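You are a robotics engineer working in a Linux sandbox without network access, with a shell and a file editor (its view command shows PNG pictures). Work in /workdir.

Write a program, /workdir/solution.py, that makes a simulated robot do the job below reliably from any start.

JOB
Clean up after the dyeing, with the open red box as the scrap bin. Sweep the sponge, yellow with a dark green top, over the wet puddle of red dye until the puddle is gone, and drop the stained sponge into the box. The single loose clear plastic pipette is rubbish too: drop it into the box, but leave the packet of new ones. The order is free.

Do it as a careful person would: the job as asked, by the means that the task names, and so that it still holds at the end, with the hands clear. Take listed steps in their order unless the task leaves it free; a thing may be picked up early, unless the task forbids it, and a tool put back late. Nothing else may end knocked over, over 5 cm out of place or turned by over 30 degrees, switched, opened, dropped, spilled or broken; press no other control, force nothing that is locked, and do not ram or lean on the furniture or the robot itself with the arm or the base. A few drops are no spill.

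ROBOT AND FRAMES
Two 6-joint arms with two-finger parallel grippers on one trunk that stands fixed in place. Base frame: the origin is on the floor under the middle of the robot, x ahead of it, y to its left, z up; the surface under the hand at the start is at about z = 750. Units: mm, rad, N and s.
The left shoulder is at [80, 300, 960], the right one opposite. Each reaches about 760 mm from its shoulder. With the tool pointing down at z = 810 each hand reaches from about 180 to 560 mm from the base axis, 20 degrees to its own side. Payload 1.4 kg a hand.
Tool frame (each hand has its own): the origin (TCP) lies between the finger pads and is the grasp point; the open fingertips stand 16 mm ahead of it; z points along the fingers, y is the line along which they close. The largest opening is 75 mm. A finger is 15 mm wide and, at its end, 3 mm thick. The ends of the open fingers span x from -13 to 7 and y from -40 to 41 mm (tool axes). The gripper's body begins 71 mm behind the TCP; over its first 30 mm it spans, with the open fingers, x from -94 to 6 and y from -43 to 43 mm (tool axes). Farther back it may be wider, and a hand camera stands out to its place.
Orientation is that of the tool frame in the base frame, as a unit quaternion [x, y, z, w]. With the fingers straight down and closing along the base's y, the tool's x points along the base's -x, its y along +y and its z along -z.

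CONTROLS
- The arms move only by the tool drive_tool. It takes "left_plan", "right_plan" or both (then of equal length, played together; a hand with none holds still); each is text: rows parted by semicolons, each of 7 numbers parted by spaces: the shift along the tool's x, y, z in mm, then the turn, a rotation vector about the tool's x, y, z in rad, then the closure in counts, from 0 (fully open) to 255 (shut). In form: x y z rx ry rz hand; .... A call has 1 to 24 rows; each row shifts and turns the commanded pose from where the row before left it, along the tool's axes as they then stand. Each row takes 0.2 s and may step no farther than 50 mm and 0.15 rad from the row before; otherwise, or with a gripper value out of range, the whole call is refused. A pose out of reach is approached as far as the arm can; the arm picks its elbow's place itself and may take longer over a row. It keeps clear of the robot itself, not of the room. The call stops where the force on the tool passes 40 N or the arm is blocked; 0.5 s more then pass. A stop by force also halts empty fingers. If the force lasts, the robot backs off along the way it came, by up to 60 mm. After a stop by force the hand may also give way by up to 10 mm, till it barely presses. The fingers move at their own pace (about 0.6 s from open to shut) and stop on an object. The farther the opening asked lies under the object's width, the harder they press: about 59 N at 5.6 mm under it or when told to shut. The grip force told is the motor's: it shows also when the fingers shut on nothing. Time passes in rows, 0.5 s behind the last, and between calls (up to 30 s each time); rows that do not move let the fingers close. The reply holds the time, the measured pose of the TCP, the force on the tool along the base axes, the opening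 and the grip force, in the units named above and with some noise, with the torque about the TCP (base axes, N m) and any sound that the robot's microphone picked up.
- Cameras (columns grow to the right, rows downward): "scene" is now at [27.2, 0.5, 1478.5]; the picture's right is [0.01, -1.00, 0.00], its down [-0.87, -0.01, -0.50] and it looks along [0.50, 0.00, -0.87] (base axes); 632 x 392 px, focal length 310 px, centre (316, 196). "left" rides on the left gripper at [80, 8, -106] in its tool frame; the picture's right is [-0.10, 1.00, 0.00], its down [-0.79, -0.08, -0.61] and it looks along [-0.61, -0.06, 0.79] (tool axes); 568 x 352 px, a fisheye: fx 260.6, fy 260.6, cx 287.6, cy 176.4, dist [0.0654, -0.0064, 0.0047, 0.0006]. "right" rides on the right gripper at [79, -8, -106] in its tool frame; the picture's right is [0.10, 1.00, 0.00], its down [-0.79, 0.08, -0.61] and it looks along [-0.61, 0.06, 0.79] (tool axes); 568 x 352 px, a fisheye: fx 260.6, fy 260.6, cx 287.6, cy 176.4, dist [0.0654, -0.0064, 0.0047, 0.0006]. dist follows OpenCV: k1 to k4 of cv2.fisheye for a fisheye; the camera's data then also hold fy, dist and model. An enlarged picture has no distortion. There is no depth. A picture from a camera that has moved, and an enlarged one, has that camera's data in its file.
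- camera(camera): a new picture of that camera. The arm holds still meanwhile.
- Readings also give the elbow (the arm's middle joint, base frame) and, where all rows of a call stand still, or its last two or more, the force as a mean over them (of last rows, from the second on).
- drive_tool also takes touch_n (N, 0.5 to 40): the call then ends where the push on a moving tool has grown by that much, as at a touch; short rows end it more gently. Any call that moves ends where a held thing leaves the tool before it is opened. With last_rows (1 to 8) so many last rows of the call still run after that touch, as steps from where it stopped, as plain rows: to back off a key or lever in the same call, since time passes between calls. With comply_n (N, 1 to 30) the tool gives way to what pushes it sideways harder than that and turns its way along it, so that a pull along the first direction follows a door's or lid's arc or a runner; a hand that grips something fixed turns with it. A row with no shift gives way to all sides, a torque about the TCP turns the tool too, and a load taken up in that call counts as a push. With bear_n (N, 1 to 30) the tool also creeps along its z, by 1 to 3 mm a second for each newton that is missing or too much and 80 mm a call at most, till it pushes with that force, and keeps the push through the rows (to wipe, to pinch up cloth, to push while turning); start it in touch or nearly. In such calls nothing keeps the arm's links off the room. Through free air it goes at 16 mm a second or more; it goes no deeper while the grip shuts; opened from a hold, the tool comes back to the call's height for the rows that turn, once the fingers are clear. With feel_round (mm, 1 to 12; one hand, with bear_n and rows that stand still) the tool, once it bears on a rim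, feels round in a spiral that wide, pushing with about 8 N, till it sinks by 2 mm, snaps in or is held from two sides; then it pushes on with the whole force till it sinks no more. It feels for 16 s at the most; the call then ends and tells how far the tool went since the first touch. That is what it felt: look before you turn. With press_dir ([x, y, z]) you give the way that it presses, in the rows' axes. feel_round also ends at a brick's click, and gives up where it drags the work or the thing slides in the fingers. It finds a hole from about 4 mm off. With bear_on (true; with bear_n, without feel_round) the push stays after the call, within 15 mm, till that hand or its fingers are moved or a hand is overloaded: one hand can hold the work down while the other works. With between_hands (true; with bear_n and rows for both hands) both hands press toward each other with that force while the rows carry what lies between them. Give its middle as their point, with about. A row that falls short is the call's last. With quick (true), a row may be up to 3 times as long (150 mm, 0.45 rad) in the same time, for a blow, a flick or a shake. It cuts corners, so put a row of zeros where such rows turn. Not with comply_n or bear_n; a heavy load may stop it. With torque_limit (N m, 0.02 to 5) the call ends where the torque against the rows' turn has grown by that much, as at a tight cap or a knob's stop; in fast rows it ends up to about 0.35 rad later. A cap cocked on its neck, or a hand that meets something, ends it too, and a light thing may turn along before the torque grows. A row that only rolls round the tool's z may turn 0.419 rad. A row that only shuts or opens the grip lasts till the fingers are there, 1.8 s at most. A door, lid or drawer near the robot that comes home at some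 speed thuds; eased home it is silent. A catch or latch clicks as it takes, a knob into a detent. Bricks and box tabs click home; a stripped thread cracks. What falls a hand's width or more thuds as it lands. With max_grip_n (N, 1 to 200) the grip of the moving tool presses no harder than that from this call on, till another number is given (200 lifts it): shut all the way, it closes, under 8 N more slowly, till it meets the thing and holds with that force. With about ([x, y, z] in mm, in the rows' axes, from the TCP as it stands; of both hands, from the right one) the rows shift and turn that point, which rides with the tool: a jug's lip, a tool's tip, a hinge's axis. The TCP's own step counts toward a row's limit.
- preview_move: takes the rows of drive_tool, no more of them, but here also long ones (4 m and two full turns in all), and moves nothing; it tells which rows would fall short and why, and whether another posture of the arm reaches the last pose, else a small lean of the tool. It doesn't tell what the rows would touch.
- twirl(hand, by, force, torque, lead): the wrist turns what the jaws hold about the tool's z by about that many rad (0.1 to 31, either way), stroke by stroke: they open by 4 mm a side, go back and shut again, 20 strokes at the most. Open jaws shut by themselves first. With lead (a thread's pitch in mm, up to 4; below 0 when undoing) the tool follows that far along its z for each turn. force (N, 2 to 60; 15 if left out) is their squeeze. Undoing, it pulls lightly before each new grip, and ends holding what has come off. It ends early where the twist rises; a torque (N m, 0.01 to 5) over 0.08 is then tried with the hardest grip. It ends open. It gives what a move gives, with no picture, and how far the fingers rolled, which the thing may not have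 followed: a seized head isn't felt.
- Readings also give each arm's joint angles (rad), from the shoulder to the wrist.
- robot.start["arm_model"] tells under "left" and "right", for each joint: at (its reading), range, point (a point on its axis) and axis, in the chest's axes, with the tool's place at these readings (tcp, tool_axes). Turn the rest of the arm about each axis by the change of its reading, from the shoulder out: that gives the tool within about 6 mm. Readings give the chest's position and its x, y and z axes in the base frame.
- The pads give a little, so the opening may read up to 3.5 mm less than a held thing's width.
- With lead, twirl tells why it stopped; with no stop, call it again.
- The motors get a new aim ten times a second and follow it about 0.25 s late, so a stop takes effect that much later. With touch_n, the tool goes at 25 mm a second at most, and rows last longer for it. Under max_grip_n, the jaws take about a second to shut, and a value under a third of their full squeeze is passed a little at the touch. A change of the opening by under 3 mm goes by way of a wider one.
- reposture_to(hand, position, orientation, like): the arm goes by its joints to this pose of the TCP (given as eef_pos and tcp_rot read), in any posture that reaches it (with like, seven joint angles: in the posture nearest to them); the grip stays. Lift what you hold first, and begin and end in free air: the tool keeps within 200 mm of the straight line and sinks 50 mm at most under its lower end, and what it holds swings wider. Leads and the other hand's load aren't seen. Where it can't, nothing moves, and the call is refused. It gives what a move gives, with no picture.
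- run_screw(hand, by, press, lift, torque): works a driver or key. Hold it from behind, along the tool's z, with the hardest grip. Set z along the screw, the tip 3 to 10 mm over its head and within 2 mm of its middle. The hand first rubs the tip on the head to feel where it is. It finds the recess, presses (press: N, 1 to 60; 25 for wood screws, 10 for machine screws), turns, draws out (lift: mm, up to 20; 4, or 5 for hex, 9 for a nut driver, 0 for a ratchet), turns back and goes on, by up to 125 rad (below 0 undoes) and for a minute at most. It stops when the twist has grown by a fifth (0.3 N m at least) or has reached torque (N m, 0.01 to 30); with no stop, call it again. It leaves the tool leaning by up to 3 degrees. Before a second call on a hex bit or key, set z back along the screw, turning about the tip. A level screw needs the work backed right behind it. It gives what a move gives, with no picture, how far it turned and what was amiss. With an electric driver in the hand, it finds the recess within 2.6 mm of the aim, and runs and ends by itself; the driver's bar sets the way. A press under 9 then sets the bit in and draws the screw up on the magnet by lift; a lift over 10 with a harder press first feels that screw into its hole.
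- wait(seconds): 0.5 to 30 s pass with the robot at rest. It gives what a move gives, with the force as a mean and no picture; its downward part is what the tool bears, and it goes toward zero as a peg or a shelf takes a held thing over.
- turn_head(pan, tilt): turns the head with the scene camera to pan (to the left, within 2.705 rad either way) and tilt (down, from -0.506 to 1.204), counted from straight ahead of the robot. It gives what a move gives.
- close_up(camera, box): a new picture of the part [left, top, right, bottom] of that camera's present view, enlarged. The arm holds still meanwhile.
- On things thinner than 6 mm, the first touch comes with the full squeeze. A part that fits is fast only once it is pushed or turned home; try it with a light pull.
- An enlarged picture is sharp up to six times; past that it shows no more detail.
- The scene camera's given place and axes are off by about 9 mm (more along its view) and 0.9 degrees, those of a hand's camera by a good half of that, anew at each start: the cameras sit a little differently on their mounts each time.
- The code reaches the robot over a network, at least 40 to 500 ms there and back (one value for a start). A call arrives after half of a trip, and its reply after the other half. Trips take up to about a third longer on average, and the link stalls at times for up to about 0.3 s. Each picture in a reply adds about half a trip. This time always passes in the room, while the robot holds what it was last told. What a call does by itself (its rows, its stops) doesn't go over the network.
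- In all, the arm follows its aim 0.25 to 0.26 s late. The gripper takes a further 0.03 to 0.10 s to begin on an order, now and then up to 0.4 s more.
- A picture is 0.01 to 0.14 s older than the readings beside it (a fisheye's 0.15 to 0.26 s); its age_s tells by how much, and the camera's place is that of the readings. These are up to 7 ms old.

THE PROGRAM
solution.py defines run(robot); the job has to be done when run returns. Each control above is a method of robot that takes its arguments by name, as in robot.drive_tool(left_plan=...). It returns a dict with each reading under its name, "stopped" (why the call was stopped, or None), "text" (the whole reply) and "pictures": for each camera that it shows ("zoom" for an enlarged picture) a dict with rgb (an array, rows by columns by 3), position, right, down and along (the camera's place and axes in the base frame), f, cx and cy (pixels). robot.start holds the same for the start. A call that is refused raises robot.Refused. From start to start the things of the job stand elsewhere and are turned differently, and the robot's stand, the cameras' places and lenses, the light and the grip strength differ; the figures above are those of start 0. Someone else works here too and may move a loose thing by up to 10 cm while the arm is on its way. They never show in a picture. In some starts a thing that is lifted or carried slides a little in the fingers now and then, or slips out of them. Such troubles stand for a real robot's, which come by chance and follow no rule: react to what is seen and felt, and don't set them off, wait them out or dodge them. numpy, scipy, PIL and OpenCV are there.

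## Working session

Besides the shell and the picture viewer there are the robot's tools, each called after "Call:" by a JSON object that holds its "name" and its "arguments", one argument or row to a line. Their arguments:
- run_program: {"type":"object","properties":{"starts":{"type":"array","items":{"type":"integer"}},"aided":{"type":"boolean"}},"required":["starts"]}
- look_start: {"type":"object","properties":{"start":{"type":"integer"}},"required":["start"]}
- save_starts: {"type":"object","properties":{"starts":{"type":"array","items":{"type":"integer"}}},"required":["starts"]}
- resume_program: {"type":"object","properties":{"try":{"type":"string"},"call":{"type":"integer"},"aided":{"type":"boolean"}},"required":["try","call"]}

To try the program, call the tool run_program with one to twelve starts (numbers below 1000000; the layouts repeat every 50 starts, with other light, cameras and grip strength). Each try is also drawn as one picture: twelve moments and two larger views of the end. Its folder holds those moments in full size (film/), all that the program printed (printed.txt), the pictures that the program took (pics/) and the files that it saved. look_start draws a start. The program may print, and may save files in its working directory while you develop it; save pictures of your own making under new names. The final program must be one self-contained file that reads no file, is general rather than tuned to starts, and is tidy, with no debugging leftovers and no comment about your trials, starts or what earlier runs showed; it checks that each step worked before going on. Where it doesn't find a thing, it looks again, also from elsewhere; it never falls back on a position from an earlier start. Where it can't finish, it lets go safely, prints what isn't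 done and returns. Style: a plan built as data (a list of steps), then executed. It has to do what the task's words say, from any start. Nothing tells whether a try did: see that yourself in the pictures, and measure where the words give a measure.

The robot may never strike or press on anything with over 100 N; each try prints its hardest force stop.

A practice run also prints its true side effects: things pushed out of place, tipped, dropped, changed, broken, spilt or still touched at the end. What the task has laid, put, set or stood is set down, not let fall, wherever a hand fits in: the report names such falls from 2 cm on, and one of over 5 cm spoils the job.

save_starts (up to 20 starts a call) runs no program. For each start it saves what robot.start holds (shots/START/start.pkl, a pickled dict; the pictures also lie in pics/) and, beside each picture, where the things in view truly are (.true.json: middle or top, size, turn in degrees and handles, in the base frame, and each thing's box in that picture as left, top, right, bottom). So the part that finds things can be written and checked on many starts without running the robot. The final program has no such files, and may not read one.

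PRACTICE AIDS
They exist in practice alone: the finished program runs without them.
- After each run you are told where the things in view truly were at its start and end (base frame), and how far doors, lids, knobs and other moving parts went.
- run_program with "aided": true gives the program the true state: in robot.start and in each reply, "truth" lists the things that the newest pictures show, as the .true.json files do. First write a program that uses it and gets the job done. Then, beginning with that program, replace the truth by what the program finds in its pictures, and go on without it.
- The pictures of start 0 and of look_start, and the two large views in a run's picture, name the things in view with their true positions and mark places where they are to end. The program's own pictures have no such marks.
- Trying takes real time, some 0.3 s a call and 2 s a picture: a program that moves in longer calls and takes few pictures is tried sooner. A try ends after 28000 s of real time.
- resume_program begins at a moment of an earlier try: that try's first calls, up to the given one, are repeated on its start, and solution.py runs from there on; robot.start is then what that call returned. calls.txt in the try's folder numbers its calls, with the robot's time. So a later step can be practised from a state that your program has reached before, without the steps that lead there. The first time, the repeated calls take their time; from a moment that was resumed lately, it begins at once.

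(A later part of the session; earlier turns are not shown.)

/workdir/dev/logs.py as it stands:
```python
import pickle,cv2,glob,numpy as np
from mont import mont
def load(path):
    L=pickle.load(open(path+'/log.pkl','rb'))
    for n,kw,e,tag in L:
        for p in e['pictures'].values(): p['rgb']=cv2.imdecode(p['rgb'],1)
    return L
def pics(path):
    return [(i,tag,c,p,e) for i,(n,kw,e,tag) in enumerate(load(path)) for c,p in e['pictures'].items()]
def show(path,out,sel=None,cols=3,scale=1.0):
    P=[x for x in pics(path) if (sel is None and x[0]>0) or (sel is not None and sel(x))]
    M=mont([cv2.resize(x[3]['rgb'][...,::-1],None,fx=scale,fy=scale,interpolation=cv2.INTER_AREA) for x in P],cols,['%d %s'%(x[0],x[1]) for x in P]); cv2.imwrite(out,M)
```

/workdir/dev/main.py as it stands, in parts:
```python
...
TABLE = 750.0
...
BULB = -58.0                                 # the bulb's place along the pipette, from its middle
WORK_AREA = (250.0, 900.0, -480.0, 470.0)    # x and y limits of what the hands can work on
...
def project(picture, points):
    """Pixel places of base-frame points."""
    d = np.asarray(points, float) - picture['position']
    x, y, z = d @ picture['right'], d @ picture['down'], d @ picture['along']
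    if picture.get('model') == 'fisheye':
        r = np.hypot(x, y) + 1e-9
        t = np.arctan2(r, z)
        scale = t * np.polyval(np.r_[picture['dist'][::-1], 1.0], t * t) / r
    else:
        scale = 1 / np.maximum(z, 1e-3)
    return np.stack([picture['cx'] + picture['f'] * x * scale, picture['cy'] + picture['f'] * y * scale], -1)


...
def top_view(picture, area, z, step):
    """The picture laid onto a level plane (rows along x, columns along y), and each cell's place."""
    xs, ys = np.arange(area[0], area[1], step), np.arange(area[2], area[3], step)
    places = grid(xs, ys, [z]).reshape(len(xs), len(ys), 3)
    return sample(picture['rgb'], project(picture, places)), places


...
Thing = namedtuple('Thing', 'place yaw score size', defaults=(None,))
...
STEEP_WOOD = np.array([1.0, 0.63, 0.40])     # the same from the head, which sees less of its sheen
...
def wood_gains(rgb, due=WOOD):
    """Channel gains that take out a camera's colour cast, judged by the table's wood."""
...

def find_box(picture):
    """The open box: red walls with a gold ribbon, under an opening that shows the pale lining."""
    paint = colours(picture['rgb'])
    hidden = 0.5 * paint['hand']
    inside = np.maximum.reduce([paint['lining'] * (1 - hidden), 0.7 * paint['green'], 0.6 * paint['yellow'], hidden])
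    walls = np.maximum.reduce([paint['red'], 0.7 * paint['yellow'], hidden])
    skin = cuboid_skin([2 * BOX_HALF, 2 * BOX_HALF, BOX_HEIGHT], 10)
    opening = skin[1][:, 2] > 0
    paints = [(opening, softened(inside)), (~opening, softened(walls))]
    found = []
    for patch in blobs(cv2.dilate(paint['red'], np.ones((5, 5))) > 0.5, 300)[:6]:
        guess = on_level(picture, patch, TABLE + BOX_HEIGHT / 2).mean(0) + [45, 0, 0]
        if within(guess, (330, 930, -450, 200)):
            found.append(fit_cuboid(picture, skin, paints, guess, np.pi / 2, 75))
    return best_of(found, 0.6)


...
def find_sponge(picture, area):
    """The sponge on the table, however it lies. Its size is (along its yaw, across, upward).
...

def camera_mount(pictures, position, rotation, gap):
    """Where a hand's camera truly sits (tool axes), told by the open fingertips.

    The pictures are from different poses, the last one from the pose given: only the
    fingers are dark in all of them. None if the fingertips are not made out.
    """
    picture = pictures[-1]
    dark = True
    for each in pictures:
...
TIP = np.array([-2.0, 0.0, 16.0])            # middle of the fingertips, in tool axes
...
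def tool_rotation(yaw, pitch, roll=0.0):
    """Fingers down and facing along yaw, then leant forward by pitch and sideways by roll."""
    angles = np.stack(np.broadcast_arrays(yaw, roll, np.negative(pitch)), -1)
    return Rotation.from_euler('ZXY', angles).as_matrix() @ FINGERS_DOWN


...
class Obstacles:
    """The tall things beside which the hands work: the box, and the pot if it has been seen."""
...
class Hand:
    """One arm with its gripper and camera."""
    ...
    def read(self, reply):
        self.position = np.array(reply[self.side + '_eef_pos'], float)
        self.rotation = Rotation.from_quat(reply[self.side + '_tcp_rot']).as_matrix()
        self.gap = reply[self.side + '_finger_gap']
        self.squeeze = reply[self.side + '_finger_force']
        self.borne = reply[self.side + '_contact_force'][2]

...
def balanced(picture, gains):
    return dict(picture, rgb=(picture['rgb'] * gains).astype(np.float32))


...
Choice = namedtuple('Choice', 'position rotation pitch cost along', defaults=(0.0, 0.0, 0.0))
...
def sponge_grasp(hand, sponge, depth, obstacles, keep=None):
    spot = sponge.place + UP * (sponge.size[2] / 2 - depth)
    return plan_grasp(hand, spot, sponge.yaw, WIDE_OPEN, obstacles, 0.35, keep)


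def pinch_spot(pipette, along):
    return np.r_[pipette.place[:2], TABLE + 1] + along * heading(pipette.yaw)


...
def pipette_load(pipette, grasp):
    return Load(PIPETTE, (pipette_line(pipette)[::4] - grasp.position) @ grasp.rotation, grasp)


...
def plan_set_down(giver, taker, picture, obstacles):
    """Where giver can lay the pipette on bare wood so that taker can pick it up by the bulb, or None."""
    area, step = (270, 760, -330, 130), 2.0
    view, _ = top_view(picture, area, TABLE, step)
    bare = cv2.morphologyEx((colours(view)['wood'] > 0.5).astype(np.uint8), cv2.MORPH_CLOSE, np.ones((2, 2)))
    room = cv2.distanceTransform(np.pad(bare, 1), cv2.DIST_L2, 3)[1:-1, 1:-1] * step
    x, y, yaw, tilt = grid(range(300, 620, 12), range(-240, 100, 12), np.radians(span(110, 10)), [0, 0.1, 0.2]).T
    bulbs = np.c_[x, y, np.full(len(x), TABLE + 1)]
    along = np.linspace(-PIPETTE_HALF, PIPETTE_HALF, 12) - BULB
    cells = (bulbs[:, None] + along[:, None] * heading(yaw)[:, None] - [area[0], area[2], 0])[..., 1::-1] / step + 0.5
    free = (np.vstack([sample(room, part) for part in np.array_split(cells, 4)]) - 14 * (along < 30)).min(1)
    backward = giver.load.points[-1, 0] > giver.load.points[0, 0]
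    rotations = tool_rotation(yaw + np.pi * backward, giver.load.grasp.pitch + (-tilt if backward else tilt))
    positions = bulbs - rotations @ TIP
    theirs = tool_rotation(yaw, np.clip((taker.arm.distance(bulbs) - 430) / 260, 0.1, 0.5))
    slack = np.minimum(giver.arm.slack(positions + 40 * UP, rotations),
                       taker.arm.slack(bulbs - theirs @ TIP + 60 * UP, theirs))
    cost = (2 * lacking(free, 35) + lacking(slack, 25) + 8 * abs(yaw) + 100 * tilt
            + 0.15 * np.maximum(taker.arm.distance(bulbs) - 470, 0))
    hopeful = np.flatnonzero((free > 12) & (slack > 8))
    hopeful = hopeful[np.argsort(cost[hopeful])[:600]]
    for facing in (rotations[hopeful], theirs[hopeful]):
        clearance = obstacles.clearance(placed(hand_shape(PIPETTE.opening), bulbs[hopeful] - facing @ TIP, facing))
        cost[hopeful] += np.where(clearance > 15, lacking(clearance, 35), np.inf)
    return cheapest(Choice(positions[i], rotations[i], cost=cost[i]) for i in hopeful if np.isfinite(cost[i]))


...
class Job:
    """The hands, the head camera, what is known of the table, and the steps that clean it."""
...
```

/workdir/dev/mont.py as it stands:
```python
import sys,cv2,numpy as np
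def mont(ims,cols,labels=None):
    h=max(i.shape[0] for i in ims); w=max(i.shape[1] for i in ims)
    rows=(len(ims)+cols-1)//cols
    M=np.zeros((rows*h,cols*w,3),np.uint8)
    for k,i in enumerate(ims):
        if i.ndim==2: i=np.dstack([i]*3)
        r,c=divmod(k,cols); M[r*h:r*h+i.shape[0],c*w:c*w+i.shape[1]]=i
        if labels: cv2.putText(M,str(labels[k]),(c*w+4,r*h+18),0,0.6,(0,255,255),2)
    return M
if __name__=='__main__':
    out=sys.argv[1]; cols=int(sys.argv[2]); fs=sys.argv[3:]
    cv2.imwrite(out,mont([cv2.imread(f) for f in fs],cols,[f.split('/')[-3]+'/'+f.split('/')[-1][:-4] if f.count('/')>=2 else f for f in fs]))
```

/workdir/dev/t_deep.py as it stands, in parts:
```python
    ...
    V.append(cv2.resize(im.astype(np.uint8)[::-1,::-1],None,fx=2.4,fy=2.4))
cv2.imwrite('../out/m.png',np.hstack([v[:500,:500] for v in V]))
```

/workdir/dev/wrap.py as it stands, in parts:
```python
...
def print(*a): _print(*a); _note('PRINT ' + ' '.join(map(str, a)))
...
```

View /workdir/out/m.png

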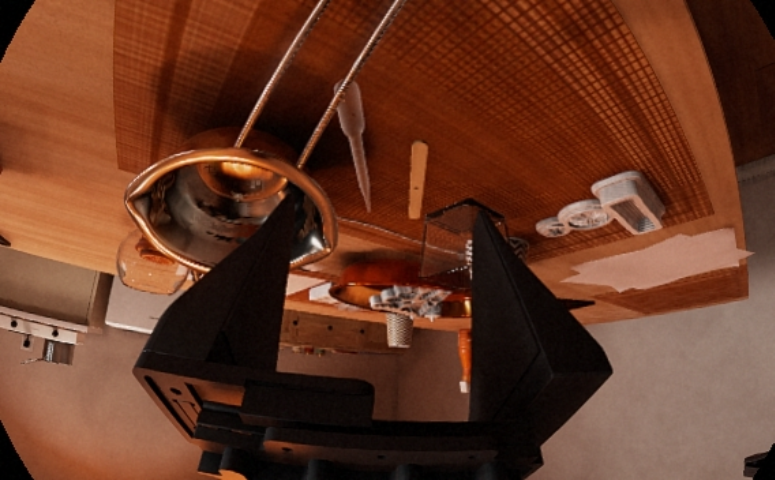

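```bash
cd /workdir/dev; cat > t_sd.py <<'E'
import sys,inspect
from logs import *
from main import *
import main
L=load('../runs/038_start219'); tr=open('../runs/038_start219/trace.txt').read().splitlines()
class Rb: start=L[0][2]
l,r=Hand(Rb,'left'),Hand(Rb,'right')
tab,_=top_view(balanced(L[3][2]['pictures']['zoom'],np.ones(3)),Job.BIN_AREA,TABLE,3.0); g=wood_gains(tab,STEEP_WOOD)
bl=[x for x in tr if 'find_box' in x and int(x.split()[0])<=86][-1]; print(bl)
P=balanced(L[86][2]['pictures']['zoom'],g); b0=find_box(P); bp=np.array(bl.split('[')[1].split(']')[0].split(),float)
P['position']=P['position']+(bp-b0.place); box=b0._replace(place=bp); ob=Obstacles(box,Thing(np.array([588,58,750.]),-0.2,1))
pip=Thing(np.array([550.6,130.8,756.3]),np.radians(29),1)
src=inspect.getsource(plan_set_down).replace("    hopeful = hopeful[np.argsort","    print('free',(free>12).sum(),'slack',(slack>8).sum(),'both',len(hopeful)); main.dbg=(view,room,x,y,free,slack,tilt)\n    hopeful = hopeful[np.argsort").replace('[0, 0.1, 0.2]','TILTS')
exec(src)
for pitch,TILTS in ((0,[0,.1,.2]),(0,[0,.2,.4]),(0.2,[0,.1,.2]),(0.45,[0,.1,.2])):
    R=tool_rotation(pip.yaw,pitch,-0.16); gr=Choice(pinch_spot(pip,BULB)-R@TIP,R,pitch,0,BULB); l.load=pipette_load(pip,gr)
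    c=plan_set_down(l,r,P,ob); print(pitch,TILTS,c and (c.position.round(),round(c.cost)))
    if pitch==0 and TILTS[1]==.1:
        view,room,x,y,free,slack,tilt=main.dbg; im=view[...,::-1].clip(0,255).astype(np.uint8).copy()
        for m,col,d in ((free>12,(0,255,0),0),(slack>8,(255,0,0),2)):
            for a,b in set(zip(x[m],y[m])): cv2.circle(im,(int((b+330)/2)+d,int((a-270)/2)),0,col,-1)
        cv2.imwrite('../out/m.png',cv2.resize(im[::-1,::-1],None,fx=2.5,fy=2.5))
E
python3 t_sd.py; cat > t_spc.py <<'E'
import pickle,json,glob
from main import *
for s in range(36):
    d=pickle.load(open('../shots/%d/start.pkl'%s,'rb'))
    class Rb: start=d
    T={t['name']:t for t in (lambda j:j if isinstance(j,list) else j.get('things',j))(json.load(open('../shots/%d/pics/000_scene.true.json'%s)))}
    sp,bx=T['sponge'],T['gift box']; box=Thing(np.array(bx['centre']),np.radians(bx['yaw']),1)
    f=find_sponge(balanced(d['pictures']['scene'],wood_gains(d['pictures']['scene']['rgb'])),WORK_AREA)
    if not f: print(s,'nf'); continue
    o=[]
    for side in ('right','left'):
        g=sponge_grasp(Hand(Rb,side),f._replace(place=np.array(sp['centre'])),25,Obstacles(box,None)); o.append(g and (round(g.cost),round(np.degrees(g.pitch)),round(np.degrees(g.rotation[2,1]))))
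    if not o[0] or o[0][0]>22: print(s,sp['centre'],round(np.degrees(f.yaw)),o)
E
python3 t_spc.py
```

```text
85 t132 find_box [ 697.3 -225.9  798.5] yaw 78 s 0.899 
free 2751 slack 10951 both 0
0 [0, 0.1, 0.2] None
free 2751 slack 12194 both 6
0 [0, 0.2, 0.4] (array([486., -67., 765.]), 95)
free 2751 slack 13345 both 6
0.2 [0, 0.1, 0.2] (array([486., -67., 765.]), 75)
free 2751 slack 16564 both 134
0.45 [0, 0.1, 0.2] (array([519., -69., 764.]), 40)
5 [484.0, -45.0, 766.0] 99 [(35, 21, -6), (25, 21, 6)]
10 [432.0, -89.0, 766.0] 115 [(31, 36, 0), (18, 36, 0)]
22 [577.0, -32.0, 766.0] 126 [(53, 21, 15), (16, 36, 0)]
```

View /workdir/out/m.png

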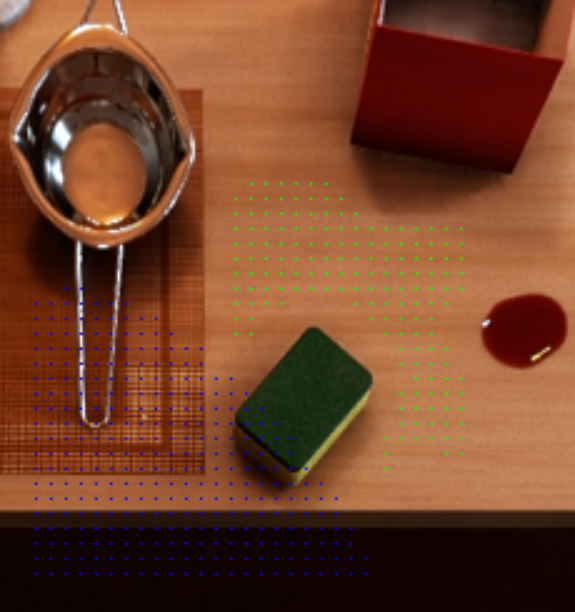

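```bash
cd /workdir/dev; python3 - <<'E'
import glob,pickle,numpy as np,re
out=[]
for run in sorted(glob.glob('../runs/03[678]*')):
    tr=open(run+'/trace.txt').read().splitlines(); L=None
    for k,l in enumerate(tr):
        if 'GRIP right' in l and 'along 0' in l:
            a,b=[np.array(x.split(),float) for x in re.findall(r'\[([^\]]*)\]',l)[::2]]
            L=L or pickle.load(open(run+'/log.pkl','rb')); i=int(l.split()[0]); g=[x for x in tr[:k] if 'gauge' in x][-1]
            out.append('%s:%+d F%d z%.0f'%(run[-3:],b[2]-a[2],L[i][2]['right_contact_force'][2],float(g.split('[')[1].split(']')[0].split()[2])-766))
print(' | '.join(out))
E
```

```text
114:+0 F1 z3 | 133:+1 F3 z4 | 172:+1 F1 z8 | 179:+1 F1 z2 | 182:+8 F1 z4 | 184:-1 F1 z5 | 200:+0 F2 z1 | 201:+0 F1 z2 | 202:+0 F1 z0 | 203:+0 F1 z2 | 204:+1 F2 z4 | 205:+0 F1 z2 | 206:-1 F2 z3 | 207:+0 F2 z6 | 208:+1 F1 z0 | 209:+1 F2 z3 | 210:+1 F1 z2 | 211:-1 F2 z3 | 212:+2 F2 z-2 | 213:+3 F2 z-1 | 214:+0 F1 z3 | 215:+0 F2 z2 | 216:+0 F1 z2 | 217:+0 F3 z-6 | 218:+1 F2 z7 | 219:-1 F2 z5 | 220:+1 F2 z0 | 221:+1 F2 z-4 | 222:+11 F1 z11 | 222:+23 F7 z9 | 223:+0 F0 z4 | 224:+0 F1 z-1 | 225:+1 F1 z0
```

```bash
cd /workdir && wc -l dev/p*.py && cat dev/p3_arm.py
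```

```text
  105 dev/p1_geo.py
  368 dev/p2_see.py
  308 dev/p3_arm.py
  608 dev/p4_job.py
 1389 total


# ---------------------------------------------------------------- the arms

FINGERS_DOWN = np.diag([-1.0, 1.0, -1.0])
TIP = np.array([-2.0, 0.0, 16.0])            # middle of the fingertips, in tool axes
WIDE_OPEN = 75.0
TRAVEL_FLOOR = RIM + 35                      # nothing on the hand goes lower than this on the way


def tool_rotation(yaw, pitch, roll=0.0):
    """Fingers down and facing along yaw, then leant forward by pitch and sideways by roll."""
    angles = np.stack(np.broadcast_arrays(yaw, roll, np.negative(pitch)), -1)
    return Rotation.from_euler('ZXY', angles).as_matrix() @ FINGERS_DOWN


def finger_shape(gap, side):
    """Points over one finger, in tool axes: a wedge that grows wider and thicker from its tip."""
    layers = []
    for height in np.linspace(0, 84, 12):
        width, thickness = max(16, 8 + 0.8 * height), np.interp(height, [15, 32, 70], [3, 6.5, 22])
        along = 6 - np.linspace(0, width, int(2.5 + width / 9))
        layers.append(grid(along, side * (gap / 2 + np.r_[0, thickness]), [16 - height]))
    return np.vstack(layers)


def hand_shape(gap):
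    """Points over the fingers, body and camera of a hand, in tool axes."""
    parts = [finger_shape(gap, -1), finger_shape(gap, 1)]
    parts.append(grid(np.linspace(-96, 8, 7), np.linspace(-48, 48, 7), [-72, -90, -108]))
    parts.append(grid([-80, -43, -6], [-36, 0, 36], [-130, -160, -190, -220]))
    parts.append(grid([62, 80, 98], [-25, -8, 8, 25], [-124, -106, -88]))
    parts.append(grid([15, 30, 45], [0], [-125]))
    return np.vstack(parts)


def placed(points, position, rotation):
    """Tool-frame points in the base frame, for one pose or for many."""
    return points @ np.swapaxes(rotation, -1, -2) + np.asarray(position)[..., None, :]


def box_clearance(box, points):
    """The least distance of each set of points from the four walls of the box."""
    local = abs((points - box.place) @ turned(box.yaw))[..., :2] - BOX_HALF
    sideways = np.where(local.max(-1) < 0, -local.max(-1) - 2, np.linalg.norm(np.maximum(local, 0), axis=-1))
    return np.hypot(sideways, np.maximum(points[..., 2] - RIM, 0)).min(-1)


class Obstacles:
    """The tall things beside which the hands work: the box, and the pot if it has been seen."""

    def __init__(self, box, pot):
        self.box, self.pot = box, pot
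        self.pot_points = pot and cKDTree(np.vstack(pot_parts(pot)))

    def clearance(self, points):
        """The room left by each set of points. Room to the pot counts for more, since less of it is needed."""
        room = box_clearance(self.box, points)
        if self.pot:
            room = np.minimum(room, 3 * self.pot_points.query(points, distance_upper_bound=14)[0].min(-1) - 4)
        return room


class Arm:
    """The reach of one arm. A posture is (swing, wrist radius, wrist height, lean, side lean, roll)."""

    FOREARM_BEND = 0.24

    def __init__(self, start, side):
        model = start['arm_model'][side]
        joints = np.array(model['point']) + start['chest position']
        tcp = np.array(model['tcp']) + start['chest position']
        wrist = np.r_[joints[6][:2], joints[5][2]]
        self.base = np.r_[joints[0][:2], 0.0]
        self.shoulder = np.array([np.linalg.norm((joints[1] - joints[0])[:2]), joints[1][2]])
        self.upper, self.fore = np.linalg.norm(joints[3] - joints[1]), np.linalg.norm(joints[4] - joints[3])
        self.link = np.linalg.norm(wrist - joints[4])
        self.wrist = np.array(model['tool_axes']) @ (wrist - tcp)
        self.bend_limit, self.roll_limit = model['range'][4][1], model['range'][6][1]

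    def bearing(self, place):
        return np.arctan2(*(place - self.base)[1::-1])

    def distance(self, place):
        return np.linalg.norm((place - self.base)[..., :2], axis=-1)

    def posture(self, position, rotation):
        wrist = position + rotation @ self.wrist - self.base
        swing = np.arctan2(wrist[..., 1], wrist[..., 0])
        local = turned(-swing) @ rotation @ FINGERS_DOWN
        lean = np.arctan2(-local[..., 0, 2], local[..., 2, 2])
        return np.stack([swing, np.hypot(wrist[..., 0], wrist[..., 1]) - self.link * np.sin(lean),
                         wrist[..., 2] + self.link * np.cos(lean), lean,
                         np.arcsin(np.clip(-local[..., 1, 2], -1, 1)),
                         np.arctan2(local[..., 1, 0], local[..., 1, 1])], -1)

    def pose(self, posture):
        swing, radius, height, lean, side, roll = posture
        rotation = turned(swing) @ Rotation.from_euler('YXZ', [-lean, side, roll]).as_matrix() @ FINGERS_DOWN
        wrist = heading(swing) * (radius + self.link * np.sin(lean)) + UP * (height - self.link * np.cos(lean))
        return self.base + wrist - rotation @ self.wrist, rotation

    def slack(self, position, rotation):
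        """How far these poses are inside the arm's reach and joint ranges, in mm or its like."""
        _, radius, height, lean, side, roll = np.moveaxis(self.posture(position, rotation), -1, 0)
        out, up = radius - self.shoulder[0], height - self.shoulder[1]
        stretch = np.hypot(out, up)
        cosine = (self.fore ** 2 + stretch ** 2 - self.upper ** 2) / (2 * self.fore * stretch)
        bend = np.pi - lean - np.arctan2(out, up) - np.arccos(np.clip(cosine, -1, 1)) - self.FOREARM_BEND
        return np.minimum.reduce([self.upper + self.fore - stretch, out - 120, 200 * (self.bend_limit - abs(bend)),
                                  200 * (1.2 - abs(side)), 200 * (self.roll_limit - abs(roll))])

    def drawn_in(self, position, rotation):
        """This pose, brought nearer if it is a little out of reach."""
        for _ in range(20):
            if self.slack(position, rotation) > 3:
                break
            position = position - 3 * heading(self.bearing(position))
        return position, rotation


class Hand:
    """One arm with its gripper and camera."""

    def __init__(self, robot, side):
        self.robot, self.side, self.arm = robot, side, Arm(robot.start, side)
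        self.gains = wood_gains(robot.start['pictures'][side]['rgb'])
        self.mount = None                    # the camera's place in tool axes
        self.opening = WIDE_OPEN
        self.load = None
        self.read(robot.start)

    def read(self, reply):
        self.position = np.array(reply[self.side + '_eef_pos'], float)
        self.rotation = Rotation.from_quat(reply[self.side + '_tcp_rot']).as_matrix()
        self.gap = reply[self.side + '_finger_gap']
        self.squeeze = reply[self.side + '_finger_force']
        self.borne = reply[self.side + '_contact_force'][2]

    def look(self):
        self.pause(0.5)
        picture = take_picture(self.robot, self.side, self.gains)
        if self.mount is not None:
            picture['position'] = self.position + self.rotation @ self.mount
        return picture

    def tip(self):
        return self.position + self.rotation @ TIP

    def finger_outlines(self):
        """The two fingers in the base frame, made a little thicker than they are."""
        return [placed(np.vstack([finger_shape(self.gap + more, side) for more in (-4, 4)]) + [0, 0, 2],
                       self.position, self.rotation) for side in (-1, 1)]

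    def shape(self):
        points = hand_shape(max(self.gap, self.opening))
        return np.vstack([points, self.load.points]) if self.load else points

    def play(self, steps, **options):
        """Run rows of (shift, turn). Returns why the arm stopped early, if it did."""
        counts = round(255 * (1 - self.opening / WIDE_OPEN))
        for first in range(0, len(steps), 24):
            plan = '; '.join(' '.join('%.4f' % value for value in step) + ' %d' % counts
                             for step in steps[first:first + 24])
            reply = self.robot.drive_tool(**{self.side + '_plan': plan}, **options)
            self.read(reply)
            if reply['stopped']:
                return reply['stopped']
        return None

    def steps(self, poses, stride):
        """Rows that lead from the measured pose through these poses."""
        position, rotation, steps = self.position, self.rotation, []
        for goal, facing in poses:
            turn = Rotation.from_matrix(rotation.T @ facing).as_rotvec()
            count = int(max(1, np.ceil(np.linalg.norm(goal - position) / stride), np.ceil(np.linalg.norm(turn) / 0.13)))
            for i in range(count):
                axes = rotation @ Rotation.from_rotvec(turn * i / count).as_matrix()
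                steps.append(np.r_[(goal - position) @ axes, turn] / count)
            position, rotation = goal, facing
        return steps

    def run(self, steps, **options):
        stopped = self.play(steps, **options)
        if stopped:
            raise Trouble('the %s hand was stopped: %s' % (self.side, stopped))

    def follow(self, poses, stride=30.0):
        self.run(self.steps(poses, stride))

    def move(self, position, rotation, tolerance=6.0, stride=20.0):
        """Go straight there, then make up for what the soft joints fell short. Lifts off what it lands on."""
        shift = position - self.position
        for _ in range(6):
            self.follow([(self.position + shift, rotation)], stride)
            miss = position - self.position
            if np.linalg.norm(miss) < tolerance:
                return
            if miss[2] < 0 and self.borne > 9:
                self.follow([(self.position + 50 * UP, self.rotation)])
                raise Trouble('the %s hand meets something on its way down' % self.side)
            shift = miss.clip(-30, 30) * (1.0 if miss @ shift > 0 else 0.7)
        if np.linalg.norm(miss) > tolerance + 12:
            raise Trouble('the %s hand does not get where it should' % self.side)

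    def sink_to(self, position, rotation):
        """Come to this pose straight from above, so that the joints' friction bends the arm alike each time."""
        above = np.r_[position[:2], max(self.position[2], position[2] + 17)]
        self.follow([(above, rotation), (position, rotation)], stride=9)

    def raised(self, position, rotation):
        """This pose lifted to the height of travel."""
        lowest = placed(self.shape(), position, rotation)[:, 2].min()
        return self.arm.drawn_in(position + UP * max(0.0, TRAVEL_FLOOR - lowest), rotation)

    def rise(self):
        position, rotation = self.raised(self.position, self.rotation)
        if position[2] > self.position[2] + 60:
            self.move(*self.arm.drawn_in(self.position + 55 * UP, rotation), tolerance=25)
        if position[2] > self.position[2] + 5:
            self.move(position, rotation, tolerance=12)

    def travel(self, position, rotation):
        """Rise, and go over everything on the table to above this pose, swinging while the arm is short."""
        self.rise()
        goal = self.raised(position, rotation)
        start, end = self.arm.posture(self.position, self.rotation), self.arm.posture(*goal)
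        t = np.linspace(0, 1, 101)[:, None]
        outward = np.sign(self.arm.distance(goal[0]) - self.arm.distance(self.position))
        postures = start + (end - start) * (t + outward * t * (1 - t) * [1, -1, 0, -1, 0, 0])
        effort = np.cumsum((abs(np.diff(postures, axis=0)) / [0.07, 30, 30, 0.09, 0.09, 0.11]).max(1))
        path = [self.raised(*self.arm.pose(postures[i])) for i in np.searchsorted(effort, np.arange(1, effort[-1]))]
        self.follow(path + [goal], stride=45)

    def park(self):
        """Go out of the head camera's way; a load is kept over the table, in case it slips."""
        position = np.array([490.0, 380.0, 920.0] if self.load else [270.0, 450.0, 930.0])
        position[1] *= 1 if self.side == 'left' else -1
        if np.linalg.norm(self.position - position) > 40:
            self.travel(position, tool_rotation(self.arm.bearing(position), self.load.grasp.pitch if self.load else 0))

    def fingers(self, opening, **options):
        if opening != self.opening:
            self.opening = opening
            self.play([np.zeros(6)], **options)

    def pause(self, seconds=1.0):
        self.read(self.robot.wait(seconds=seconds))

    def let_go(self, opening):
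        self.load = None
        self.fingers(opening)
        self.pause()
        self.rise()

    def swing(self, turn):
        """Take the hand's weight off the table, and turn it about the upright through its fingertips."""
        if turn:
            self.follow([(self.position + 12 * UP, self.rotation)])
            facing = turned(turn) @ self.rotation
            self.follow([self.arm.drawn_in(self.tip() - facing @ TIP, facing)])

    def slide(self, shift, axes, force=None):
        """Shift the aim without turning it, bearing down with this force if one is given.

        Drag twists the soft wrist but not the aim, so axes are the tool's axes as they stand in free air.
        """
        count = 1 + int(np.linalg.norm(shift) / 20)
        options = bearing_down(force, axes) if force else {}
        self.run([np.r_[shift @ axes / count, 0, 0, 0]] * count, **options)

    def touch_down(self, force):
        """Sink until the hand bears lightly on what is under it."""
        for _ in range(3):
            height = self.position[2]
            self.play([np.zeros(6)] * 7, **bearing_down(force, self.rotation))
            if height - self.position[2] < 8:
                return

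    def holds(self):
        """Whether the fingers have a firm hold of a load."""
        return bool(self.load) and self.gap > self.load.kind.gaps[0] and self.squeeze > 3

    def confirm_hold(self, when):
        if not self.holds():
            raise Trouble('the %s slips %s' % (self.load.kind.name, when))


def bearing_down(force, axes):
    return {'bear_n': force, 'press_dir': (-UP @ axes).tolist()}


def balanced(picture, gains):
    return dict(picture, rgb=(picture['rgb'] * gains).astype(np.float32))


def take_picture(robot, camera, gains):
    return balanced(robot.camera(camera=camera)['pictures'][camera], gains)


def take_close_up(robot, camera, gains, frame, points):
    """An enlarged picture of these points; frame is a whole picture from the camera's present place."""
    size = np.array(frame['rgb'].shape[1::-1])
    pixels = project(frame, points)
    low = np.clip(pixels.min(0), 0, size - 40)
    high = np.clip(pixels.max(0), low + 40, size)
    reply = robot.close_up(camera=camera, box=[int(value) for value in (*low, *high)])
    return balanced(reply['pictures']['zoom'], gains)
```

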